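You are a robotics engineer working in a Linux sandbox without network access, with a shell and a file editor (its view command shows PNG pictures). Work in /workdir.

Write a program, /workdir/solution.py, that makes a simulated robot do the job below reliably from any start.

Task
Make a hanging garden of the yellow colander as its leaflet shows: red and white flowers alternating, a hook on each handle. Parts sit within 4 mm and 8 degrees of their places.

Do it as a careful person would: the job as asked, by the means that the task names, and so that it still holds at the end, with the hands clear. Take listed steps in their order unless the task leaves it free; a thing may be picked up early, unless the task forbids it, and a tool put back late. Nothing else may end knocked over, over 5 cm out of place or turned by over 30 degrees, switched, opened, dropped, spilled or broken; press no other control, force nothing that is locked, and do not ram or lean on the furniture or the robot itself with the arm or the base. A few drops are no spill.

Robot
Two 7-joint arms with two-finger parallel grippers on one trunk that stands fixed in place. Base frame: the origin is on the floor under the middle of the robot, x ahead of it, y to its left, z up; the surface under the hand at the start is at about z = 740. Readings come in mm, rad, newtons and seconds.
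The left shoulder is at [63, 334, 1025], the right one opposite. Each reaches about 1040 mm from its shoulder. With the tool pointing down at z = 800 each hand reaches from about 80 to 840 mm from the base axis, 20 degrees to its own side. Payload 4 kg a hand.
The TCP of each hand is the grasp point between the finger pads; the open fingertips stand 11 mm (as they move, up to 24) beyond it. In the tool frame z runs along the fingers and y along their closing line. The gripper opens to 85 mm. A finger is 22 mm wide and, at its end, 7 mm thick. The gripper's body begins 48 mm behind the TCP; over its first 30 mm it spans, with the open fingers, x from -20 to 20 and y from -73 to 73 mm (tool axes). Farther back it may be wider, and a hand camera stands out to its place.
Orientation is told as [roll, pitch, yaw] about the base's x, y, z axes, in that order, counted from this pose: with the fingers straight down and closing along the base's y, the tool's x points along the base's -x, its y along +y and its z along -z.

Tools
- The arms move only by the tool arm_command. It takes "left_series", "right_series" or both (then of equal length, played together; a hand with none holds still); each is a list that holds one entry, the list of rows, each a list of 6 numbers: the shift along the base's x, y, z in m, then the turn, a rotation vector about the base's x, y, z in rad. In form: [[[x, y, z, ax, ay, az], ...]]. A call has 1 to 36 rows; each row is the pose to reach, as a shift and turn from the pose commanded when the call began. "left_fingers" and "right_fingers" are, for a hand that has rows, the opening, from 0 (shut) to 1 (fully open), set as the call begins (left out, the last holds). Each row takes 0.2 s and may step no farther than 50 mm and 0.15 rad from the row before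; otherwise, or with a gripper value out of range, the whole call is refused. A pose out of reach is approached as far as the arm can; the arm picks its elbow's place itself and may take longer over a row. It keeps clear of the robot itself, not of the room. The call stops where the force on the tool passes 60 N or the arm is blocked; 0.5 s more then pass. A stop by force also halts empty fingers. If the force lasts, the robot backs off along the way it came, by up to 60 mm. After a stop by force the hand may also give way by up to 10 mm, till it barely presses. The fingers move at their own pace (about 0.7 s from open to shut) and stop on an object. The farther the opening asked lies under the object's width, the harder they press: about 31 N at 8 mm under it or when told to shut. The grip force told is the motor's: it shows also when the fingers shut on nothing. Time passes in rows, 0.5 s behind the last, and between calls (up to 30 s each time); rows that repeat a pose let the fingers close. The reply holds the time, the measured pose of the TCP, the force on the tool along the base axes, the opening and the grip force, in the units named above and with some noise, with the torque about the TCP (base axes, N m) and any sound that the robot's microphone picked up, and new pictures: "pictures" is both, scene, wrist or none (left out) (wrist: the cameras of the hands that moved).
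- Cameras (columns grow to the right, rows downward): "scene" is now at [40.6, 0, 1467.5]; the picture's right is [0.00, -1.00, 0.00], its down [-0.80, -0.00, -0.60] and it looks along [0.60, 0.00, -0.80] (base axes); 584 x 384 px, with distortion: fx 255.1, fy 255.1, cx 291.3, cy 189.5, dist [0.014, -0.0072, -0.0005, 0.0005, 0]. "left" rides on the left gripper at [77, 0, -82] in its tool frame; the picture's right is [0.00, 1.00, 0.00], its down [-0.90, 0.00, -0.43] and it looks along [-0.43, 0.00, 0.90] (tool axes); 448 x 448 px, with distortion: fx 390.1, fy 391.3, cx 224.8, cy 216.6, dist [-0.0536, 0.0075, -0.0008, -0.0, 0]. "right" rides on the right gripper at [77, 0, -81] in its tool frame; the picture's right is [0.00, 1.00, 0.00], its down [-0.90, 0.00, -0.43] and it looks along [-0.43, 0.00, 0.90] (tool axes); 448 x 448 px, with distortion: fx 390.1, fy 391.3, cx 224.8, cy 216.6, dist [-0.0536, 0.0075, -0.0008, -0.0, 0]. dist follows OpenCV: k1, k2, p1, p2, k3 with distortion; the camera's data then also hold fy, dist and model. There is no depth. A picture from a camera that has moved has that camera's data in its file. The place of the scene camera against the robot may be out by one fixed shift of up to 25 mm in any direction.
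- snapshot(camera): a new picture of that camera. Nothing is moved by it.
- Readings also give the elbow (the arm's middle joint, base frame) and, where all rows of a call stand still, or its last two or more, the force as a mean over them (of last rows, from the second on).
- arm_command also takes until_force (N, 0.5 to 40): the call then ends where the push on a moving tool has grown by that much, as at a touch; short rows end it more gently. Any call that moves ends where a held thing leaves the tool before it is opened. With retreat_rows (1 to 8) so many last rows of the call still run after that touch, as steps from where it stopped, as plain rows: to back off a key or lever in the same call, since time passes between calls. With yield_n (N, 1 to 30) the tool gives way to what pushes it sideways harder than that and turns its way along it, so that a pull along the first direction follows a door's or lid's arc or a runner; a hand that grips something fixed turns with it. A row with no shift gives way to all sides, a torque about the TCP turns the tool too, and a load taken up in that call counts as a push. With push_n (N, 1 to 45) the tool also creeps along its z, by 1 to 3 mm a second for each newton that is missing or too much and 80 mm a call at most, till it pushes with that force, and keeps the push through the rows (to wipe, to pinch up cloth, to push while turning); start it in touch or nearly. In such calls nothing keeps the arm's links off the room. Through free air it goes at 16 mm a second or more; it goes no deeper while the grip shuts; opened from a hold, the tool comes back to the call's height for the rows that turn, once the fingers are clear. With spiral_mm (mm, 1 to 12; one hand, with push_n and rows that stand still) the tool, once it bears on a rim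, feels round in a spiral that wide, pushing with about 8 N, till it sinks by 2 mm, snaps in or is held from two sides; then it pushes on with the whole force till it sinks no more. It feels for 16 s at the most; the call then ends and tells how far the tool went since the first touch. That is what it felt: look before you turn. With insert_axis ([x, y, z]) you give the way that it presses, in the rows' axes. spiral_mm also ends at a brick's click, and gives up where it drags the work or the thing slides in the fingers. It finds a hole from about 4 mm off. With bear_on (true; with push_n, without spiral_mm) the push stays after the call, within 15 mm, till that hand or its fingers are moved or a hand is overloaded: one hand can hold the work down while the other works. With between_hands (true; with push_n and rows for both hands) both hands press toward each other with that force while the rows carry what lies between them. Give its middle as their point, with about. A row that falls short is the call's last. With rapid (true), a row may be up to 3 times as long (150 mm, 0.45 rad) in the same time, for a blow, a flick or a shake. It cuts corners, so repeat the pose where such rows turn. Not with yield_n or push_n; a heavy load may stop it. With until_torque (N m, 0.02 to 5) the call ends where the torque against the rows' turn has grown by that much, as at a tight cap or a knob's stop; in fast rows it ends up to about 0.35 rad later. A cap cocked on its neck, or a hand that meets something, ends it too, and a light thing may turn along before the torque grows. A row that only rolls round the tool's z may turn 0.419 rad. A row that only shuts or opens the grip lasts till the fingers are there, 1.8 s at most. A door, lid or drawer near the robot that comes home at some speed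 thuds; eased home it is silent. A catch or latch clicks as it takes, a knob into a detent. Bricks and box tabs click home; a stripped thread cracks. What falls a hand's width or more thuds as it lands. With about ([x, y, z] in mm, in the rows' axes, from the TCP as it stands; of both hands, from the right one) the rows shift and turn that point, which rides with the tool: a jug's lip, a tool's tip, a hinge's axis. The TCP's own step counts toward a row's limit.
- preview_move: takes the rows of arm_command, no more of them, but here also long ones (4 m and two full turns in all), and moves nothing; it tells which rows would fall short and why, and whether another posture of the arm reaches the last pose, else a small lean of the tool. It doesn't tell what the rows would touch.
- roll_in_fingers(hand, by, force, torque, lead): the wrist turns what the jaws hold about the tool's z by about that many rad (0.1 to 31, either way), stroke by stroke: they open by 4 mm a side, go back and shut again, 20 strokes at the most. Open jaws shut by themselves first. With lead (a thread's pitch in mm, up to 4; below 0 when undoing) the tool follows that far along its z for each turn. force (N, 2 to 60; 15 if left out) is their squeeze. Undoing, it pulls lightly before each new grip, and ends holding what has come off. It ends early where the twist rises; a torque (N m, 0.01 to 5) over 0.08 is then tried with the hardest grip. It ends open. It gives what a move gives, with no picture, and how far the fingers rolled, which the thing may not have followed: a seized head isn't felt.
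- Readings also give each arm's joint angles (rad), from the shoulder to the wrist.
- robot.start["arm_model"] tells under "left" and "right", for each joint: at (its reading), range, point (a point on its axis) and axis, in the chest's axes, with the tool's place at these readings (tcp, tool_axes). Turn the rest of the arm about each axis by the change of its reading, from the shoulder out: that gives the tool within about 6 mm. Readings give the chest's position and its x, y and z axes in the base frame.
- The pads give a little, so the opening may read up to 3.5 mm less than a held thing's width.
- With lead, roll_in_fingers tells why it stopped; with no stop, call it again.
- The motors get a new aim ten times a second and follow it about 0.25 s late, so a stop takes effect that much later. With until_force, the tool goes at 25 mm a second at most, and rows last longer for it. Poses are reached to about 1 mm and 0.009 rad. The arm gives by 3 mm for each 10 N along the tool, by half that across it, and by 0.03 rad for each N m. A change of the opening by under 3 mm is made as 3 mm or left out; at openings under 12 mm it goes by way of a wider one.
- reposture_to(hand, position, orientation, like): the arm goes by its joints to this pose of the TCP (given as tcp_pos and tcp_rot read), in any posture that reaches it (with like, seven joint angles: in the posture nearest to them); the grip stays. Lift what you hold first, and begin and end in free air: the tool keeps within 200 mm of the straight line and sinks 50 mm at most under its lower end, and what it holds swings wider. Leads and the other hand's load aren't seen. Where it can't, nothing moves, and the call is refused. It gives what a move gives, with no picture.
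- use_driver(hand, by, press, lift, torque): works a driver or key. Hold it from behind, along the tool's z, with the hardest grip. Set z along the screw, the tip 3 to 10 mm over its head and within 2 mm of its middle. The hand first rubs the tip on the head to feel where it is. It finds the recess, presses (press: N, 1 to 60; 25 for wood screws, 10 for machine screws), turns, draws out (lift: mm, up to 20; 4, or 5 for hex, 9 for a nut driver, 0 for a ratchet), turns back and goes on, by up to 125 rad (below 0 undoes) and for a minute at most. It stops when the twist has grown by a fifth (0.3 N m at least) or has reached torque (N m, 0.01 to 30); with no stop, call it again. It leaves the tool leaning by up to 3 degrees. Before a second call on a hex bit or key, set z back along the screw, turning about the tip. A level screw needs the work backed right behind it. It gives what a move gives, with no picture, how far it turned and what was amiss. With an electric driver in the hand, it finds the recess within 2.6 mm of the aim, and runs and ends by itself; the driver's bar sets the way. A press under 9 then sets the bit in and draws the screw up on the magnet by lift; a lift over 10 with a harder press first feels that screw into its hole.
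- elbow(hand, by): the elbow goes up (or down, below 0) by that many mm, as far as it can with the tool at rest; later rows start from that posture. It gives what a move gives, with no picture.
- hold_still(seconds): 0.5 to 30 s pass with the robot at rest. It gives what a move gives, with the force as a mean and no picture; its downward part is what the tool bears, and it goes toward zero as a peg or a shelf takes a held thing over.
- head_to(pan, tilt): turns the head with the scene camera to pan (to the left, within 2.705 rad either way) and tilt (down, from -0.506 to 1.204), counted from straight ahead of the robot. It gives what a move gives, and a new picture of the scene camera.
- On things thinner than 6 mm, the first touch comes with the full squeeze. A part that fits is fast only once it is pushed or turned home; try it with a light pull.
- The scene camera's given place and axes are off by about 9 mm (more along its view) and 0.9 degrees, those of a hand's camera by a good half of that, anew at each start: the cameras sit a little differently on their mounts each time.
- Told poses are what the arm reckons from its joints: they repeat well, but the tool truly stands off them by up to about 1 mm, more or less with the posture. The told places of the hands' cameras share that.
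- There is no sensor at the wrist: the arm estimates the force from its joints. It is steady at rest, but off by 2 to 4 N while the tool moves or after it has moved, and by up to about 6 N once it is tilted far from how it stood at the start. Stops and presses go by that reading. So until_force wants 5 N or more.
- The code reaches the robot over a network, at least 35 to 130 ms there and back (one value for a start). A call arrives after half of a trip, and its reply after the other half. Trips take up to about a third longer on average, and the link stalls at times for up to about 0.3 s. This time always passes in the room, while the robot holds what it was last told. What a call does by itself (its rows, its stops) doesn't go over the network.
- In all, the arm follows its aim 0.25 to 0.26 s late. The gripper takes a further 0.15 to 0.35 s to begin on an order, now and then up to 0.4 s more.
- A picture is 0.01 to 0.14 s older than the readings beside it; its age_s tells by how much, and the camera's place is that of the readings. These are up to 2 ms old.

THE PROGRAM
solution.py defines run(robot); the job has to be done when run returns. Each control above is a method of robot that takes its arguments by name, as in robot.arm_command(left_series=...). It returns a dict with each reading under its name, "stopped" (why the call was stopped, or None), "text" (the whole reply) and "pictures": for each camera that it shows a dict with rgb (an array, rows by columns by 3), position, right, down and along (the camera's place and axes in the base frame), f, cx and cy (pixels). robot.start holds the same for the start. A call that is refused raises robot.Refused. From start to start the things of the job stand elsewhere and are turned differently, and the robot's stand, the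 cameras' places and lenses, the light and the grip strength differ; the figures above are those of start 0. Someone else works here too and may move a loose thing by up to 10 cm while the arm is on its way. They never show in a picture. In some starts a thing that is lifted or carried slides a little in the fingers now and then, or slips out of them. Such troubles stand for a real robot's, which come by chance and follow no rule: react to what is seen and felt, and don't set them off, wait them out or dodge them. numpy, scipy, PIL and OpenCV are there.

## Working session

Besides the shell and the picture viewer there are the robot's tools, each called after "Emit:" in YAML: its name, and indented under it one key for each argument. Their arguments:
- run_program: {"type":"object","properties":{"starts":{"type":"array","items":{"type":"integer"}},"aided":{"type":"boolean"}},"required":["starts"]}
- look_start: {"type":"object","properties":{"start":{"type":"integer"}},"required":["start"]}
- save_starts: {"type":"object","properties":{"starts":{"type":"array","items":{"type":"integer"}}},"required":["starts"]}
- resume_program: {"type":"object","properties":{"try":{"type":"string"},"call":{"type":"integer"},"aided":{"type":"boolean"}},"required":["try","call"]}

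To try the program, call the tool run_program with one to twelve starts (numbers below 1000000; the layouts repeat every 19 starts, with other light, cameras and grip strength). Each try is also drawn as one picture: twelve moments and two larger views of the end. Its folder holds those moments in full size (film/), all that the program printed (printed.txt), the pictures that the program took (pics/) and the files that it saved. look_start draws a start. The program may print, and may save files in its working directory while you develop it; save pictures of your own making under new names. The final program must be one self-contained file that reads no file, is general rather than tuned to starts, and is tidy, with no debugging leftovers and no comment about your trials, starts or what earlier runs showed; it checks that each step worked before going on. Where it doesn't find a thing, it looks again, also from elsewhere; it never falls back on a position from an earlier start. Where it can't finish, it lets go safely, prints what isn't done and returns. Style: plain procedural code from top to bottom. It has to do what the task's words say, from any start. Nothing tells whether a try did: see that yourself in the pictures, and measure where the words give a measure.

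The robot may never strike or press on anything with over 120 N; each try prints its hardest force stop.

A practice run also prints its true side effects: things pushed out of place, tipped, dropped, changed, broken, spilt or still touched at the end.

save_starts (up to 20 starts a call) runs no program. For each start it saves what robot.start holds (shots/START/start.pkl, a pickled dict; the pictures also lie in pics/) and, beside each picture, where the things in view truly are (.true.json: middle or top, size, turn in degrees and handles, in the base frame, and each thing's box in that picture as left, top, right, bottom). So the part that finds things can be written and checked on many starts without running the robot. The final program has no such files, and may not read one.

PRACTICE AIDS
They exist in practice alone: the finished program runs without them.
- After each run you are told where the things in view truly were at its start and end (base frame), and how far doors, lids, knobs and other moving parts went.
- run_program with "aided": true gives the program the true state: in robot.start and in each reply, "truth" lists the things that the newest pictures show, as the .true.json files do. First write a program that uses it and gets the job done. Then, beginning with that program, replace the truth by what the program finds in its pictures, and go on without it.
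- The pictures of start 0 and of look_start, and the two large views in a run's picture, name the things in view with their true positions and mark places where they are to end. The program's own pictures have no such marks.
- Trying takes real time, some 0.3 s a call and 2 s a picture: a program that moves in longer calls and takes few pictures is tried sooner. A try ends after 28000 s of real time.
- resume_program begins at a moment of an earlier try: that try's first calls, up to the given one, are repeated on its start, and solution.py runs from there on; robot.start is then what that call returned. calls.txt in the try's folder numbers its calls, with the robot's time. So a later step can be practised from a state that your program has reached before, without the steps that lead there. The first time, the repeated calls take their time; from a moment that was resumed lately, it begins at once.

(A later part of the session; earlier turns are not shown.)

```bash
cd /workdir; cat dev/d_parts.py dev/e_plan.py
```

```text
# ---------------------------------------------------------------- the parts, and finding them

def rectangle(half_length, half_width, height, middle=0.0):
    return lines(np.array([(middle + x * half_length, y * half_width, height)
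                           for x, y in ((1, 1), (-1, 1), (-1, -1), (1, -1), (1, 1))]), 24)


def thrice(points):
    return np.array([points @ turn(k * 2 * np.pi / 3).T for k in range(3)])


# Seen from above, a part has an outline of edges and a face of its tint, maybe beside darker spots.
# It is gripped at the height "grip" with the fingertips no lower than "low"; "jaws" are its width,
# the opening to come with and the opening to ask for. Its foot ends "seat" over the table.
HOLES = np.array([77.5 * level(np.pi / 6 + k * np.pi / 3) for k in range(6)])
FLOWER = dict(radius=25, height=96, period=2 * np.pi / 3, least=0.4, outline=thrice(ring(12.1, 87, (11.7, 0), 42)[np.r_[-12:12]]),
              face=thrice(ring(6, 90, (12, 0), 8)).reshape(-1, 3), grip=70, low=55, jaws=(46, 64, 44), seat=94)
NEEDED = {"pad": 1, "disc": 1, "cup": 1, "pot": 6, "red": 3, "white": 3, "stopper": 1, "block": 1}
PARTS = {kind: SimpleNamespace(**{"period": 0.0, "dark": None, "fallen": None, "part": kind, **fields}) for kind, fields in {
    "pad": dict(radius=27, height=20, outline=np.array([ring(27, 20)]), least=0.45, face=ring(17, 20),
                tint=(-0.61, -0.10), spread=(0.3, 0.22), grip=13, low=5, jaws=(54, 72, 41), seat=32),
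    "disc": dict(radius=115, height=22, period=np.pi / 3, least=0.4,
                 outline=np.array([ring(114.7, 6.5), ring(26, 22), ring(20.7, 22)] + [ring(24.5, 6.5, hole) for hole in HOLES]),
                 face=np.vstack([ring(42, 6.5, count=12), ring(108, 6.5, count=12)]), tint=(0.25, -0.24),
                 spread=(0.13, 0.13), grip=18, low=9, jaws=(52, 72, 44), seat=124),
    "cup": dict(radius=25, height=80, outline=np.array([ring(25, 80), ring(15.8, 80)]), least=0.52, face=ring(20.3, 80),
                dark=ring(9, 80, count=8), tint=(0.03, -0.08), spread=(0.1, 0.14), grip=73, low=63, jaws=(50, 68, 41), seat=84),
    "pot": dict(radius=28, height=54, outline=np.array([ring(28.2, 54), ring(23.7, 54)]), least=0.45, face=ring(25, 54),
                tint=(0.5, -0.18), spread=(0.17, 0.14), grip=51, low=41, jaws=(55, 72, 46), seat=90),
    "red": dict(FLOWER, tint=(1.15, 0.26), spread=(0.45, 0.3)),
    "white": dict(FLOWER, tint=(-0.03, 0.04), spread=(0.14, 0.16), dark=thrice(ring(2, 74, (-20, 0), 3)).reshape(-1, 3)),
    "stopper": dict(radius=24, height=33, outline=np.array([ring(23.3, 11), ring(7.8, 33)]), least=0.38, face=ring(15, 11),
                    tint=(-0.47, 0.42), spread=(0.3, 0.22), grip=25, low=14, jaws=(16, 40, 8), seat=155),
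    "block": dict(radius=67, height=57, period=np.pi, least=0.38, face=lattice(np.linspace(-55, 55, 8), [-11, 11], [24]),
                  outline=np.vstack([rectangle(65, 18, 24), rectangle(13, 2.7, 24, 32.5)[::2], rectangle(13, 2.7, 24, -32.5)[::2]]),
                  tint=(0.3, -0.3), spread=(0.19, 0.25)),
}.items()}


def flanks(*corners):
    """Both flanks of a round part between pairs of (radius, height) corners."""
    return np.array([lines(np.array([(0, side * r, z) for r, z in pair]), 24)[0] for pair in corners for side in (1, -1)])


def arch(radius, height):
    return ring(radius, height, count=48)[None, 12:36]


def add_fallen(name, kind, tilt, held, profile, outline, face, dark=None, least=0.45):
    """Enter a way in which a part comes to rest after a fall: tilted toward x, with its height "held" over the origin."""
    axes = Rotation.from_rotvec([0, tilt, 0]).as_matrix()
    body = np.vstack([ring(r, z, count=16) for r, z in np.vstack(lines(np.array(profile, float), 3).tolist() + [profile])])
    foot = -np.array([held * np.sin(tilt), 0, (body @ axes.T)[:, 2].min()])
    body, outline, face, dark = (None if points is None else points @ axes.T + foot for points in (body, outline, face, dark))
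    grip = foot[2] + held * np.cos(tilt)
    PARTS[name] = SimpleNamespace(**dict(
        vars(PARTS[kind]), fallen=SimpleNamespace(tilt=tilt, foot=foot, axes=axes, body=body), period=2 * np.pi,
        height=body[:, 2].max(), outline=outline, face=face, dark=dark, least=least, grip=grip, low=max(grip - 13, 3)))


add_fallen("lying cup", "cup", 1.48, 70, [(19.5, 0), (19.5, 62), (25, 63), (25, 80)],
           np.vstack([flanks([(19.5, 2), (19.5, 60)], [(25, 63), (25, 80)]), arch(19, 0), arch(25, 80)]),
           lattice([-12], [-9, 0, 9], np.linspace(8, 72, 6)), lattice([0], [-30, 30], [10, 30, 50]), 0.47)
add_fallen("lying pot", "pot", 1.32, 44, [(17, 0), (23.5, 40), (28, 40), (28, 54)],
           np.vstack([flanks([(17, 0), (23.5, 38)], [(28, 41), (28, 54)]), arch(17, 0), arch(28, 54)]),
           lattice([-10], [-10, 0, 10], np.linspace(8, 48, 6)), None, 0.42)
add_fallen("upturned pot", "pot", np.pi, 47, [(17, 0), (23.5, 40), (28, 40), (28, 54)],
           np.array([ring(17, 0), ring(28, 40)]), np.vstack([ring(11, 0, count=12), ring(23, 40, count=12)]), None, 0.5)
add_fallen("lying stopper", "stopper", 2.27, 10, [(15, 0), (23.3, 9), (23.3, 11), (8, 12), (8, 33)],
           np.array([ring(23.3, 9), ring(15, 0)]), ring(10, 0), None, 0.38)
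PARTS["lying stopper"].jaws = (47, 64, 38)
BLOOMS = [ring(9.5, 0, (87, side * 11), 36)[:, [2, 1, 0]] - (7, 0, 0) for side in (1, -1)]
for colour in ("red", "white"):
    add_fallen("lying " + colour, colour, 1.38, 62, [(13, 0), (19.5, 46), (23.5, 52), (23.5, 70), (20, 96)],
               np.vstack([flanks([(13, 2), (19.5, 44)]), arch(13, 0), [BLOOMS[0][np.r_[-5:19]], BLOOMS[1][np.r_[-18:6]]]]),
               lattice([-8], [-14, -11, -8, 8, 11, 14], [84, 87, 90]), lattice([-12], [-9, 0, 9], [55, 65]), 0.3)


def coloured(cam, kind):
    return (np.abs(cam.tint - PARTS[kind].tint) < PARTS[kind].spread).all(2)


def leafy(cam):
    return (cam.tint[..., 0] < -0.2) & (cam.tint[..., 1] < -0.3)


def standing(curves, poses, foot):
    """Curves at poses given as x, y and, where it matters, yaw."""
    return posed(curves, np.c_[poses[:, :2], np.full(len(poses), foot)], poses[:, 2:].sum(1)[:, None] * UP)


def find_things(kind, cam, foot):
    """Things of a kind that rest at a height, picked by the tint of their face and fitted by their edges."""
    shape, mask = PARTS[kind], coloured(cam, kind)
    if kind.endswith("white"):
        reach = np.ones((int(26000 / (cam.at[2] - foot - 60)) | 1, 1))
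        mask &= cv2.dilate(cv2.dilate(cv2.erode(leafy(cam).astype(np.uint8), None), reach), reach.T) > 0
    cell = 6.0 if shape.radius > 50 else 3.0
    spots = unproject(cam, np.vstack([np.argwhere(mask)[::5, ::-1], [[224, 224]]]), foot + shape.face[0, 2])[:, :2]
    spots = np.unique(np.round(spots[np.linalg.norm(spots - cam.at[:2], axis=1) < 900] / cell), axis=0) * cell
    poses = np.vstack([np.c_[spots - (turn(yaw) @ shape.face[0])[:2], np.full(len(spots), yaw)]
                       for yaw in np.arange(0, shape.period + 0.01, 0.8 / cell)])[:, :3 if shape.period else 2]

    def mean_at(image, points):
        return sample(image, project(cam, standing(points, poses, foot))).mean(1) if len(poses) else np.zeros(0)

    poses = poses[mean_at(mask, shape.face[1::5]) > 0.5]
    poses = poses[mean_at(mask, shape.face) > 0.7]
    if shape.dark is not None:
        poses = poses[mean_at(cam.bright, shape.face) > 1.3 * mean_at(cam.bright, shape.dark)]
    if kind in ("lying red", "lying white"):
        poses = poses[mean_at(leafy(cam), shape.dark) > 0.3]
    found = []
    scores = agreement(cam, standing(shape.outline, poses, foot), cell / 2) if len(poses) else []
    while len(poses) and scores.max() > 0.45 * shape.least:
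        near = np.linalg.norm(poses[:, :2] - poses[scores.argmax(), :2], axis=1) < 1.5 * shape.radius
        starts = poses[near][np.argsort(-scores[near])[:12 if shape.fallen else 1:2]]
        pose, score = max((fit_edges([cam], lambda p: standing(shape.outline, p, foot), start,
                                     [cell / 2, cell / 2, 0.3 / cell][:len(start)], cell / 3) for start in starts),
                          key=lambda fit: fit[1])
        if score > shape.least:
            found.append(SimpleNamespace(kind=kind, at=np.array([*pose[:2], foot]), yaw=pose[2:].sum(), score=score))
        poses, scores = poses[~near], scores[~near]
    return found


def leaflet_points(across, heights):
    """Points on the leaflet's sloping board, from the middle of its foot."""
    return np.stack(np.broadcast_arrays(0.56 * np.asarray(heights), across, heights), -1)


def find_leaflet(cam):
    """Points all over the leaflet's stand, or None if it is not in the picture."""
    corners = leaflet_points([-211, -211, 0, 211, 211, 0, -211], [0, 266, 266, 266, 0, 0, 0])
    curves = np.vstack([lines(corners), lines(leaflet_points(0, [10, 240]))]
                       + [lines(leaflet_points([-202, 0, 202], height)) for height in (85, 163, 240)])
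    poses = lattice(np.arange(640, 900, 8), np.arange(-400, 500, 12), np.arange(-0.3, 0.31, 0.05))
    scores = agreement(cam, standing(curves[:, ::2], poses, rig.table), 4)
    pose, score = max((fit_edges([cam], lambda p: standing(curves, p, rig.table), start, [3, 5, 0.02], 2.5)
                       for start in poses[np.argsort(-scores)[:60:4]]), key=lambda fit: fit[1])
    if score < 0.3:
        return None
    board = leaflet_points(*lattice(np.linspace(-212, 212, 31), np.linspace(0, 266, 23)).T)
    sides = lattice(np.linspace(0, 196, 15), [-212, 212], np.linspace(0, 266, 20))
    return standing(np.vstack([board, sides[sides[:, 0] >= 0.56 * sides[:, 2]]]), pose[None], rig.table)[0]

# ---------------------------------------------------------------- what stands where

# Views that cover the table, each as hand, x, y, heading and lean.
SURVEY = [("right", 440, -580, -1.5, 0.85), ("right", 780, -560, -0.9, 0.85), ("right", 780, -340, 0, 0.55),
          ("right", 760, -70, 0, 0.5), ("right", 430, -70, 0, 0.44), ("right", 430, -330, 0, 0.44),
          ("left", 470, 150, 0, 0.44), ("left", 780, 170, 0, 0.5), ("left", 780, 470, 0, 0.55), ("left", 470, 480, 0, 0.44)]
CORNERS = [("right", 640, -250, 0.7, 0.44), ("right", 300, -200, 1.2, 0.3), ("left", 640, 300, -0.7, 0.44),
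           ("left", 300, 200, -1.2, 0.3)]


def column(at, radius, height, lid=True):
    count = max(8, int(radius * 0.8))
    return at + np.vstack([ring(radius, z, count=count) for z in np.linspace(0, height, int(height / 13) + 2)]
                          + [ring(min(radius / 2, 26), height, count=12)] * lid)


def surface(thing):
    if PARTS[thing.kind].fallen:
        return thing.at + PARTS[thing.kind].fallen.body @ turn(thing.yaw).T
    if thing.kind == "block":
        return standing(np.vstack([rectangle(65, 18, 24)[:, ::2], rectangle(45, 3, 57)[:, ::2]]).reshape(-1, 3),
                        np.array([(*thing.at[:2], thing.yaw)]), thing.at[2])[0]
    if thing.kind in ("disc", "stopper"):
        return np.vstack([column(thing.at, PARTS[thing.kind].radius, 10),
                          column(thing.at, PARTS[thing.kind].jaws[0] / 2, PARTS[thing.kind].height)])
    return column(thing.at, PARTS[thing.kind].radius, PARTS[thing.kind].height)


def seat_of(kind, hole=None):
    return job.at + (0 if hole is None else turn(job.yaw + job.skew) @ HOLES[hole]) + PARTS[kind].seat * UP


def colander_surface():
    wall = [ring(radius, z, count=70) for radius, z in ((72, 51), (89, 69), (102, 89), (111, 108), (117, 130))]
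    handles = np.vstack([handle_edges()[:, ::5].reshape(-1, 3) * (1, 1, share) for share in (0.3, 0.55, 0.8, 1.03)])
    return job.at + np.vstack(wall + [column(0, 121, 131, False), handles @ turn(job.yaw).T])


def obstacles(without=None, hole=-1):
    """Points on all that is known to stand about, but for one loose thing or what is planted in one hole."""
    planted = [column(seat_of(kind, k), PARTS[kind].radius, PARTS[kind].height)
               for kind, k in job.done if k != hole and kind not in ("pad", "disc")]
    return np.vstack([job.leaflet, colander_surface()] + planted
                     + [surface(thing) for thing in job.loose if thing is not without])


def note_things(cam, missing=None):
    """Enter the upright things of a picture, and fallen ones of a missing part, as loose things. Returns them."""
    found = [thing for kind in NEEDED for thing in find_things(kind, cam, rig.table) if apart(thing.at, job.at) > 95]
    found += [thing for kind, shape in PARTS.items() if shape.fallen and shape.part == missing
              for thing in find_things(kind, cam, rig.table)
              if apart(thing.at, job.at) > 95 and all(apart(thing.at, other.at) > 36 for other in found)]
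    for thing in sorted(found, key=lambda thing: thing.score - PARTS[thing.kind].least):
        job.loose = [old for old in job.loose if apart(old.at, thing.at) > 36 + 40 * (old.kind == thing.kind in ("disc", "block"))]
        job.loose.append(thing)
    return [thing for thing in found if any(thing is other for other in job.loose)]


def loose(part):
    return [thing for thing in job.loose if PARTS[thing.kind].part == part]


def forget(thing):
    job.loose = [other for other in job.loose if other is not thing]


def find_clutter(cams):
    """Points that some picture shows as coloured but unknown, and that none shows as bare table."""
    cells = lattice(np.arange(250, 1000, 14), np.arange(-800, 800, 14), rig.table + np.array([30, 60, 90, 120]))
    coloured_in, bare_in = np.zeros((2, len(cells)))
    for cam in cams:
        tinted = np.abs(cam.tint).max(2) > 0.2
        known = np.zeros(tinted.shape, np.uint8)
        known[260:, :95] = known[260:, 353:] = 1
        for points in [job.leaflet, colander_surface()] + [surface(thing) for thing in job.loose]:
            cv2.fillConvexPoly(known, cv2.convexHull(project(cam, points).astype(np.int32)), 1)
        unknown = cv2.dilate(known, np.ones((17, 17))) == 0
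        pixels = project(cam, cells)
        coloured_in += sample(unknown & ndimage.binary_opening(tinted, iterations=2), pixels)
        bare_in += sample(unknown & ~ndimage.binary_dilation(tinted, iterations=3), pixels)
    return cells[(coloured_in > 0.5) & (bare_in < 0.5)]


def find_wall(cams):
    """Where the table ends at the lighter wall on the right."""
    across, steps = np.arange(-440, -960, -3), 0
    for cam in cams:
        pixels = project(cam, lattice(np.arange(300, 800, 10), across, [rig.table])).reshape(-1, len(across), 2)
        shade, inside = np.log(sample(cam.bright, pixels) + 1), (np.abs(pixels - 224) < 220).all(2)
        steps += (np.clip(shade[:, 6:] - shade[:, :-6], -0.4, 0.4) * (inside[:, 6:] & inside[:, :-6])).mean(0)
    return across[steps.argmax() + 3] if steps.max() > 0.3 else rig.wall


def survey(hand, x, y, heading, lean, missing=None):
    take_turn(hand)
    if rig.reading[hand + "_opening"] < 60:
        set_fingers(hand, 85)
    cam = view(hand, np.array([x, y, rig.table]), 520, heading - outward(hand, (x, y)), lean)
    note_things(cam, missing)
    return cam


def look_for(part, near):
    """Look round a point and then over the table, till as many of a part are known as are still needed."""
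    hand = min(SHOULDER, key=lambda hand: apart(SHOULDER[hand], near) - 150 * (hand in rig.out))
    x, y = np.clip(near[:2], (380, rig.wall + 150), (780, 500))
    for stop in [(hand, x, y, outward(hand, (x, y)), LOOK_DOWN)] + sorted(SURVEY + CORNERS, key=lambda stop: apart(stop[1:], near)):
        if len(loose(part)) + sum(kind == part for kind, _ in job.done) < NEEDED[part]:
            survey(*stop, missing=part)
            log('  looked', stop, [(t.kind, t.at[:2], t.score) for t in loose(part)])  #DEV


def take_stock():
    for across in (0.7 * job.at[1], 200.0, -100.0):
        target = np.array([880.0, across, rig.table + 110])
        job.leaflet = find_leaflet(view("left", target, 560, -outward("left", target), 0.9))
        if job.leaflet is not None:
            break
    else:
        raise RuntimeError("the leaflet was not found")
    cams = [survey(*stop) for stop in SURVEY]
    job.clutter, rig.wall = find_clutter(cams), find_wall(cams)
    log('stock', rig.wall, [(t.kind, t.at[:2].round()) for t in job.loose], len(job.clutter))  #DEV


# ---------------------------------------------------------------- choosing how to hold the hand

AROUND = np.arange(0, 2 * np.pi, np.pi / 18)


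def fingertip(opening):
    """How far the fingertips stand beyond the TCP."""
    return np.sqrt(57 ** 2 - (opening / 2 - 5) ** 2) - 31.9


def hand_boxes(opening):
    """The hand as boxes in the tool's frame: from and to along x, half the width, from and to along z."""
    tip, half = fingertip(opening), opening / 2
    return np.array([(-11, 11, half + 7, tip - 6, tip), (-11, 11, half + 13, tip - 42, tip - 6),
                     (-16, 16, half + 32, tip - 75, tip - 42), (-20, 20, 73, -100, -48), (-54, 66, 38, -160, -82),
                     (66, 100, 20, -120, -83), (40, 80, 50, -162, -128), (-50, 50, 50, -370, -160)], np.float32)


def gap_to_hand(points, opening):
    """The least room between the hand and some points in the tool's frame."""
    (x, y, z), boxes = points.astype(np.float32).T, hand_boxes(opening).T[..., None]
    return np.sqrt((np.maximum(np.maximum(boxes[0] - x, x - boxes[1]), 0) ** 2 + np.maximum(abs(y) - boxes[2], 0) ** 2
                    + np.maximum(np.maximum(boxes[3] - z, z - boxes[4]), 0) ** 2).min(initial=1e6))


def clearance(points, hand, pos, heading, lean, opening):
    """The least room between the hand and the table or some points, at a pose and on the way up from it."""
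    boxes, axes = hand_boxes(opening)[2:], tool_axes(heading, lean)
    room = 6 + pos[2] - rig.table + ((boxes[:, :2] * axes[2, 0]).min(1) + (boxes[:, 3:] * axes[2, 2]).min(1)).min()
    for lift in (0, 60, 120, 180):
        place = within_reach(hand, pos + lift * UP, heading, lean)
        if lift == 0 or apart(place, pos) > 1:
            room = min(room, gap_to_hand((points - place) @ axes, opening))
    return room


def best_attitude(hand, pose_at, attitudes, points, opening, lift):
    """Of some (heading, lean) pairs, the one with most room and least twist: (merit, position, heading, lean)."""
    best = (-np.inf, None, None, None)
    middle = pose_at(*attitudes[0])
    points, clutter = (cloud[np.linalg.norm((cloud - middle)[:, :2], axis=1) < 260] for cloud in (points, job.clutter))
    for heading, lean in sorted(attitudes, key=lambda pair: abs(wrap(pair[0] - outward(hand, middle)))):
        pos, spin = pose_at(heading, lean), abs(wrap(heading - outward(hand, middle)))
        corners = pos + np.array([(100, 0, -83), (0, 75, -48), (0, -75, -48), (0, 0, 25)]) @ tool_axes(heading, lean).T
        if (26 - 2 * spin > best[0] and spin < 2.7 and corners[:, 1].min() > rig.wall + 22
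                and all(reaches(hand, pos + up * UP, heading, lean) for up in (0, lift))):
            room = clearance(points, hand, pos, heading, lean, opening)
            merit = (min(room, 18) + min(room, 6) * 4 - 24 - 2 * spin
                     + min(clearance(clutter, hand, pos, heading, lean, opening), 20) * 0.4)
            best = max(best, (merit, pos, heading, lean), key=lambda choice: choice[0])
    return best


def grip_point(shape, foot, heading, lean):
    """Where the TCP goes to hold an upright thing whose foot is at a point."""
    beyond = (shape.grip - shape.low - 11 * np.sin(lean)) / np.cos(lean)
    return foot + shape.grip * UP + tool_axes(heading, lean)[:, 2] * (beyond - fingertip(shape.jaws[0]))


def plan_transfer(thing, seat=None, hole=-1):
    """The hand and attitude to take an upright thing with, and the heading to bring it to its seat with."""
    shape, plans = PARTS[thing.kind], []
    here, there = obstacles(thing), obstacles(thing, hole)
    for hand in sorted(SHOULDER, key=lambda hand: apart(SHOULDER[hand], thing.at) - 150 * (hand in rig.out)):
        for lean in (0.3, 0.15, 0.45, 0.0, 0.6, 0.72, 0.85):
            take = put = best_attitude(hand, lambda h, t: grip_point(shape, thing.at, h, t), [(h, lean) for h in AROUND],
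                                       there if thing.at[2] > rig.table + 20 else here, shape.jaws[1], 90)
            if take[1] is not None and seat is not None:
                headings = take[2] - thing.yaw + job.yaw + AROUND[::6] if thing.kind == "disc" else AROUND
                put = best_attitude(hand, lambda h, t: grip_point(shape, seat, h, t), [(h, lean) for h in headings],
                                    there, shape.jaws[0] + 12, 90)
            if put[1] is not None:
                plans.append(SimpleNamespace(merit=take[0] + put[0] - 8 * abs(lean - 0.25), take_merit=take[0], hand=hand,
                                             heading=take[2], lean=lean, put_heading=put[2], put_lean=lean))
                if plans[-1].merit > 47:
                    break
        if plans and max(plan.merit for plan in plans) > 35:
            break
    return max(plans, key=lambda plan: plan.merit, default=None)


def plan_righting(thing):
    """The hand and attitude to take a fallen thing with, and the lean that rights it, or only keeps it as it lies."""
    shape, points, plans = PARTS[thing.kind], obstacles(thing), []
    for hand, side, lean in [(hand, side, lean) for hand in SHOULDER for side in (1, -1) for lean in np.arange(-0.45, 1.16, 0.1)]:
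        headings = AROUND[::3] if shape.fallen.tilt > 3 else [thing.yaw + np.pi * (side < 0)]
        take = best_attitude(hand, lambda h, t: grip_point(shape, thing.at, h, t), [(h, lean) for h in headings],
                             points, shape.jaws[1], 90)
        righted = lean + side * (1.45 if shape.fallen.tilt > 3 else min(shape.fallen.tilt, 1.7))
        if take[1] is not None:
            fits = -0.5 < righted < 1.5
            plans.append(SimpleNamespace(merit=take[0] - 6 * abs(lean - 0.1) - (6 * abs(righted - 0.5) if fits else 20),
                                         take_merit=take[0], hand=hand, heading=take[2], lean=lean,
                                         put_lean=righted if fits else lean))
    return max(plans, key=lambda plan: plan.merit, default=None)


def plan_take(thing, seat=None, hole=-1):
    return plan_righting(thing) if PARTS[thing.kind].fallen else plan_transfer(thing, seat, hole)


def free_spot(hand, radius, height, lean):
    """A bare place for a load, and how to hold the hand there with the TCP at a height: (position, heading)."""
    spots, points = lattice(np.arange(360, 700, 30), np.arange(max(rig.wall + 150, -500), 480, 30), [rig.table]), obstacles()
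    room = cKDTree(np.vstack([points, job.clutter])[:, :2]).query(spots[:, :2])[0] - radius
    room[np.linalg.norm(spots - job.at, axis=1) < 130] = -200
    merits = (np.minimum(room, 80) - 0.04 * np.linalg.norm((spots - tool_frame(hand)[0])[:, :2], axis=1)
              - 0.3 * np.maximum(np.linalg.norm((spots - SHOULDER[hand])[:, :2], axis=1) - 620, 0))
    best = (-np.inf, None, None)
    for k in np.argsort(-merits)[:40:2]:
        if best[0] < merits[k] + 40 and room[k] > 8:
            merit, pos, heading, _ = best_attitude(hand, lambda h, t: spots[k] + height * UP, [(h, lean) for h in AROUND], points, 75, 90)
            best = max(best, (merits[k] + 2 * merit, pos, heading), key=lambda choice: choice[0])
    return best[1:]


def cross(hand, pos, heading, lean, radius=0.0, hang=0.0):
    """Travel to above a point, just clear of all on the way. A load has a radius and hangs below the TCP."""
    take_turn(hand)
    way = np.linspace(tool_frame(hand)[0][:2], pos[:2], 30)
    points = obstacles()
    near = points[cKDTree(way).query(points[:, :2])[0] < max(95, radius + 50), 2]
    return travel(hand, pos, heading, lean, near.max(initial=rig.table + 130) + 35 + max(hang, 35))
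```

```bash
cd /workdir; cat dev/f_job.py dev/z_run.py dev/rec.py
```

```text
# ---------------------------------------------------------------- following the colander

def garden_edges():
    """What is seen of the garden from above, in the frame of the disc."""
    kinds = [kind for kind, _ in job.done]
    curves = [RIM[:4]]
    for hole in range(6):
        filling = [kind for kind, k in job.done if k == hole]
        rims = PARTS["pot"].outline + PARTS["pot"].seat * UP if filling else ring(24.5, 130.5)[None]
        curves.append(rims[:1 if len(filling) > 1 else 2] + HOLES[hole])
    top = [kind for kind in ("disc", "cup", "stopper") if kind in kinds][-1]
    curves.append(PARTS[top].outline[top == "disc":][:2] + PARTS[top].seat * UP)
    return np.vstack(curves)


def follow_colander(cam, trust=0.5):
    """Update the colander's pose from a picture. Returns how far it was off, or None if it is not seen."""
    if ("disc", None) in job.done:
        curves, yaw = garden_edges(), job.yaw + job.skew
        shifts = lattice(np.arange(-112, 113, 4), np.arange(-112, 113, 4), [0])
        scores = agreement(cam, standing(curves[:, ::2], shifts + (*job.at[:2], yaw), rig.table), 2.5)
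        start = shifts[np.argmax(scores * (1 + 0.3 * (np.abs(shifts).max(1) < 6)))] + (*job.at[:2], yaw)
        place, score = fit_edges([cam], lambda p: standing(curves, p, rig.table), start, [1.5, 1.5, 0.02], 1.5)
        turned, trust = place[2] - yaw, trust * min(1.0, (score / 0.4) ** 2)
        log('  garden', place[:2] - job.at[:2], np.degrees(turned), score)  #DEV
        if score < (0.12 if apart(place, job.at) < 6 else 0.2):
            return None
    else:
        fit = fit_drain_holes([cam], rig.mount[cam.hand], np.array([*job.at, 0, 0, job.yaw]))
        log('  drain', fit and (fit[0] - job.at, np.degrees(wrap(fit[1] - job.yaw, np.pi / 3))))  #DEV
        if fit is None:
            return None
        place, turned, trust = fit[0], wrap(fit[1] - job.yaw, np.pi / 3), 1.6 * trust
    off = apart(place, job.at)
    share = 1.0 if off > 6 else trust
    job.at, job.yaw = job.at + share * np.append(place[:2] - job.at[:2], 0), job.yaw + share * turned
    return off


def refind_colander(hand):
    """Look for the colander from higher up, with an empty hand. Returns the picture."""
    for spin in (0.0, 0.8, -0.8, 1.6, -1.6):
        cam = view(hand, job.at + 100 * UP, 400, spin)
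        off = follow_colander(cam)
        if off is not None and off < 6:
            return cam
    raise RuntimeError("the colander was lost from sight")


# ---------------------------------------------------------------- taking a part and setting it down

SOFT = ("pad", "red", "white")


def nearest(things, point, limit):
    return min((thing for thing in things if apart(thing.at, point) < limit),
               key=lambda thing: apart(thing.at, point), default=None)


def pick(thing, plan):
    """Grip a loose thing and lift it. Returns it as a load, with its pose in the tool's frame, or None."""
    shape, hand, attitude = PARTS[thing.kind], plan.hand, (plan.heading, plan.lean)
    width, opened, shut = shape.jaws
    take_turn(hand)
    set_fingers(hand, opened)
    high = grip_point(shape, thing.at, *attitude) + (190 if thing.kind == "disc" else 135 - shape.low) * UP
    if cross(hand, high, *attitude) or move(hand, within_reach(hand, high, *attitude), *attitude):
        return None
    if thing.at[2] < rig.table + 5:
        forget(thing)
        found = note_things(snapshot(hand), shape.part if shape.fallen else None)
        seen = nearest([other for other in found if other.kind == thing.kind], thing.at, 10)
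        log('  seen', seen and (seen.at - thing.at, seen.score))  #DEV
        if seen is None or (shape.fallen and shape.fallen.tilt < 3 and abs(wrap(seen.yaw - thing.yaw)) > 0.15):
            return None
        thing = seen
        if clearance(obstacles(thing), hand, grip_point(shape, thing.at, *attitude), *attitude, opened) < 4 < plan.take_merit - 8:
            return None
    if move(hand, grip_point(shape, thing.at, *attitude) + (shape.height - shape.low + 14) * UP, *attitude, until_force=10):
        return None
    freedoms = [shift((1.2, 0, 0)), shift((0, 1.2, 0))] + [twist(0.03 * UP)] * (shape.period > 0)
    place, axes, score = fit_pose(snapshot(hand), shape.outline, thing.at, turn(thing.yaw), thing.at, freedoms, 1.0)
    log('  close', place - thing.at, score, true(shape.part, place))  #DEV
    forget(thing)
    if score < 0.6 * shape.least:
        return None
    goal = grip_point(shape, place, *attitude)
    move(hand, goal + (shape.height - shape.low + 6) * UP, *attitude)
    move(hand, goal, *attitude, step=10, until_force=8)
    if tool_frame(hand)[0][2] > goal[2] + 3:
        log('  STOPPED EARLY', tool_frame(hand)[0] - goal, rig.reading["stopped"])  #DEV
        return None
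    held = set_fingers(hand, shut)
    log('  grip', held, rig.reading[hand + "_gripper_force"], tool_frame(hand)[0] - goal)  #DEV
    if not (shut - 3 if shape.part in SOFT else width - 7) < held < width + 6:
        set_fingers(hand, opened)
        return None
    pos, tool = tool_frame(hand)
    job.load = SimpleNamespace(kind=thing.kind, hand=hand, foot=(place - pos) @ tool * (1, 0, 1), axes=tool.T @ axes,
                               width=held, colour=shape.part in SOFT and between_fingers(shape.part, snapshot(hand)))
    move(hand, pos + 50 * UP, step=15, settle=0)
    return job.load


def between_fingers(part, cam):
    """How many pixels between the fingers have the colour of a soft part."""
    return (coloured(cam, "pad") if part == "pad" else leafy(cam))[200:, 160:290].sum()


def still_held(cam):
    """Whether the load is still in the fingers: a hard one keeps them apart, a soft one has to be seen."""
    load, part = job.load, PARTS[job.load.kind].part
    log('  held', between_fingers(part, cam), load.colour, true(part, tool_frame(load.hand)[0] + tool_frame(load.hand)[1] @ load.foot))  #DEV
    if between_fingers(part, cam) < load.colour / 4 if part in SOFT else rig.reading[load.hand + "_opening"] < load.width - 4:
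        log('  LOST', load.kind, rig.reading[load.hand + "_opening"])  #DEV
        job.load = None
    return job.load is not None


def let_go():
    """Open the fingers round the load, and lift the hand clear of it."""
    hand, shape = job.load.hand, PARTS[job.load.kind]
    job.load = None
    set_fingers(hand, shape.jaws[0] + (22 if shape.part in ("red", "white") else 12))
    rise(hand, tool_frame(hand)[0][2] + 80, step=20)


def lay_down(lean):
    """Put the load on a bare place of the table, with the hand at a lean, and look how it came to rest."""
    load = job.load
    shape, hand = PARTS[load.kind], load.hand
    body = shape.fallen.body if shape.fallen else np.zeros((1, 3))
    height = -((load.foot + body @ load.axes.T) @ tool_axes(0, lean).T)[:, 2].min()
    goal, heading = free_spot(hand, shape.radius, height, lean)
    log('  lay down', goal, heading, lean)  #DEV
    if goal is None:
        raise RuntimeError("there is no room to put the %s down" % shape.part)
    cross(hand, goal, heading, lean, shape.radius, 100)
    if not still_held(snapshot(hand)):
        return
    if not move(hand, goal + 60 * UP, heading, lean, until_force=15):
        move(hand, goal + 15 * UP, heading, lean, step=15)
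        move(hand, goal - (1.5 if shape.part in SOFT else 6) * UP, heading, lean, step=6, until_force=7)
    log('  laid', tool_frame(hand)[0] - goal, rig.reading["stopped"])  #DEV
    let_go()
    look_for(shape.part, goal)


def set_in(heading, hole):
    """Carry the load to its seat, lower it till it bears and let go. False if it did not get there."""
    load = job.load
    shape, hand, sure = PARTS[load.kind], load.hand, False
    lean = np.arctan2(load.axes[0, 2], -load.axes[2, 2])
    entry = {"pad": 40, "cup": 72, "pot": 51, "red": 60, "white": 60}.get(load.kind, 20) * UP

    def aim():
        turned = heading + (load.kind == "disc") * wrap(job.yaw - bearing(tool_axes(heading, lean) @ load.axes[:, 0]), np.pi / 3)
        return seat_of(load.kind, hole) - tool_axes(turned, lean) @ load.foot, turned, lean

    for _ in range(6):
        stopped = cross(hand, *aim(), shape.radius, -(tool_axes(0, lean) @ load.foot)[2])
        cam = snapshot(hand)
        if not still_held(cam):
            return False
        off = None if stopped else follow_colander(cam)
        if off is None and not stopped and not sure:
            refind_colander(OTHER[hand])
            sure = True
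        elif not stopped and (off is None or off < 6):
            move_exactly(hand, aim()[0] + entry, *aim()[1:], step=20)
            cam = snapshot(hand)
            if not still_held(cam):
                return False
            if (follow_colander(cam, 0.0) or 0) < 6:
                move_exactly(hand, aim()[0] + entry, *aim()[1:], settle=0)
                move(hand, aim()[0] - 1.5 * UP, *aim()[1:], step=8, until_force=8)
                log('  down', tool_frame(hand)[0] - aim()[0], rig.reading["stopped"], rig.reading[hand + "_contact_force"])  #DEV
                if tool_frame(hand)[0][2] < aim()[0][2] + (4 if load.kind == "stopper" else 11):
                    let_go()
                    return True
                rise(hand, aim()[0][2] + 90, step=12)
                break
    lay_down(lean)
    return False


def at_seat(kind, hole, cam):
    """The thing that a picture shows at a seat, or None, with how many times the allowed error it is off."""
    shape, flower = PARTS[kind], kind in ("red", "white")
    seat = seat_of(kind, hole)
    rough = nearest(find_things(kind, cam, seat[2]), seat, 25)
    if flower and not rough:
        return None
    freedoms = [shift((1.5, 0, 0)), shift((0, 1.5, 0))] + [shift(2 * UP)] * (shape.seat < 91 or kind == "disc") + [twist(0.03 * UP)] * (shape.period > 0)
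    place, axes, score = fit_pose(cam, shape.outline, rough.at if rough else seat, turn(rough.yaw if rough else job.yaw), seat, freedoms, 1.2)
    skew = wrap(bearing(axes[:, 0]) - job.yaw, np.pi / 3) * (kind == "disc")
    error = max(apart(place, seat) / (7 if flower else 4 if kind == "stopper" else 3), abs(place[2] - seat[2]) / 5, abs(skew) / 0.025)
    log('  seated', place - seat, np.degrees(skew), score, error, true(kind, seat))  #DEV
    if score < 0.85 * shape.least:
        return None
    return SimpleNamespace(kind=kind, at=place, yaw=bearing(axes[:, 0]), score=score, error=error, skew=skew)


def check_seat(kind, hole, hand):
    """Look at a seat from where the hand is, and from above if that does not show the part well seated."""
    cam = snapshot(hand)
    if kind != "disc":
        follow_colander(cam)
    thing = at_seat(kind, hole, cam)
    for spin in (0.0, 0.9):
        if thing is None or thing.error > 1:
            cam = view(hand, (seat_of(kind, hole) + job.at) / 2 + 60 * UP, 290, spin)
            follow_colander(cam)
            thing = at_seat(kind, hole, cam)
    return thing


def clear_the_way(thing, seat, hole):
    """Set aside the loose part that most hinders taking a thing. False if that does not help."""
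    def gain(other):
        everything = job.loose
        forget(other)
        plan = plan_take(thing, seat, hole)
        job.loose = everything
        return plan.take_merit if plan else -np.inf

    near = [(gain(other), other) for other in job.loose if 0 < apart(other.at, thing.at) < 190 and PARTS[other.kind].radius < 50]
    merit, blocker = max(near, key=lambda pair: pair[0], default=(0, None))
    plan = merit > 14 and plan_take(blocker)
    log('ASIDE', blocker, merit, plan)  #DEV
    if plan and pick(blocker, plan):
        lay_down(plan.put_lean)
    return bool(plan)


def put_in(part, hole=None):
    """Bring one part to its seat. A fallen one is stood up first, and one that sits badly is taken again."""
    near, corrections = job.at, 0
    for _ in range(12):
        look_for(part, near)
        seat = seat_of(part, hole)
        things = [thing for thing in loose(part) if thing.at[2] > rig.table + 20 or PARTS[thing.kind].fallen] or loose(part)
        plans = [(plan, thing) for plan, thing in [(plan_take(thing, seat, hole), thing) for thing in things] if plan]
        if not plans:
            raise RuntimeError("no %s was found within reach" % part)
        plan, thing = max(plans, key=lambda pair: pair[0].merit + 10 * (pair[0].hand in rig.out))
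        log(thing.kind, hole, thing.at[:2], plan.hand, np.degrees([plan.heading, getattr(plan, 'put_heading', 0)]).round(), plan.lean, plan.put_lean, plan.take_merit, plan.merit, rig.reading["time_s"])  #DEV
        near = thing.at
        if (plan.take_merit < 10 and clear_the_way(thing, seat, hole)) or not pick(thing, plan):
            continue
        if PARTS[thing.kind].fallen:
            lay_down(plan.put_lean)
        elif set_in(plan.put_heading, hole):
            near, thing = seat, check_seat(part, hole, plan.hand)
            if thing and thing.error <= 1 + 0.3 * corrections:
                job.done.append((part, hole))
                job.skew += thing.skew
                return
            corrections += 1
            job.loose += [thing] if thing else []
    raise RuntimeError("the %s could not be put in" % part)

# ---------------------------------------------------------------- the job

def run(robot):
    rig.robot, rig.reading, rig.out = robot, robot.start, {"left", "right"}
    rig.table, rig.wall = 740.0, -520.0
    rig.ranges = {hand: np.array(robot.start["arm_model"][hand]["range"]) for hand in SHOULDER}
    rig.mount = {hand: np.zeros(6) for hand in SHOULDER}
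    rig.grey = {hand: np.zeros(2) for hand in SHOULDER}
    job.loose, job.done, job.skew, job.load = [], [], 0.0, None
    try:
        measure_colander()
        take_stock()
        for kind in ("pad", "disc", "cup"):
            put_in(kind)
        holes = sorted(range(6), key=lambda hole: -apart(seat_of("pot", hole), SHOULDER["right"]))
        for hole in holes:
            put_in("pot", hole)
        for hole in holes:
            put_in(("red", "white")[hole % 2], hole)
        put_in("stopper")
    except RuntimeError as trouble:
        print("Not done:", trouble)
    park("left")
    park("right")


# ---- development recorder
import pickle as _pk, traceback as _tb, copy as _cp
_LOG=[]
def _fmt(v):
    if isinstance(v,(float,np.floating)): return '%.2f'%v
    if isinstance(v,np.ndarray): return '['+' '.join('%.1f'%x for x in v.ravel())+']'
    if isinstance(v,(list,tuple)): return '('+', '.join(_fmt(x) for x in v)+')'
    if isinstance(v,SimpleNamespace): return _fmt([(k,x) for k,x in vars(v).items()])
    return str(v)
def log(*a): _LOG.append('%d '%(len(REC.log)-1)+' '.join(_fmt(x) for x in a))
_NAMES={'pad':'drain pad','disc':'cork','cup':'watering cup','pot':'little clay pot','stopper':'stopper','red':'red fl','white':'white fl','hook':'steel hook','colander':'colander'}
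def true(kind,foot,fresh=False):
    T=[r['truth'] for n,k,r in REC.log if r.get('truth')]
    if not T: return ''
    T=[t for t in T[-1] if _NAMES[kind] in t['name']]
    if not T: return 'T none'
    t=min(T,key=lambda t:np.linalg.norm(np.array(t['centre'])-foot-[0,0,t['size'][2]/2]))
    return 'T%s yaw %.0f tilt %d'%(_fmt(np.array([*t['centre'][:2],t['foot_top_z'][0]])-foot),t['yaw'],t['tilt'])
class _Rec:
    def __init__(s,robot):
        s._r=robot; s.start=robot.start; s.Refused=robot.Refused; s.log=[('start',{},robot.start)]; s.states={}
    def __getattr__(s,n):
        f=getattr(s._r,n)
        def g(**k):
            r=f(**k); s.log.append((n,k,r))
            if r.get('stopped') and not k.get('until_force'): log('STOP',n,r['stopped'])
            if n=='snapshot': s.states[len(s.log)-1]=_cp.deepcopy(({a:b for a,b in vars(job).items() if a not in('leaflet','clutter')},{a:b for a,b in vars(rig).items() if a not in ('robot','reading')}))
            return r
        return g
_run=run
def run(robot):
    global REC
    REC=_Rec(robot)
    try: _run(REC)
    except Exception: print(_tb.format_exc()[-700:])
    finally:
        _pk.dump(REC.log,open('log.pkl','wb')); open('log.txt','w').write('\n'.join(_LOG)+'\n')
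        _pk.dump((REC.states,vars(job)),open('states.pkl','wb'))
```

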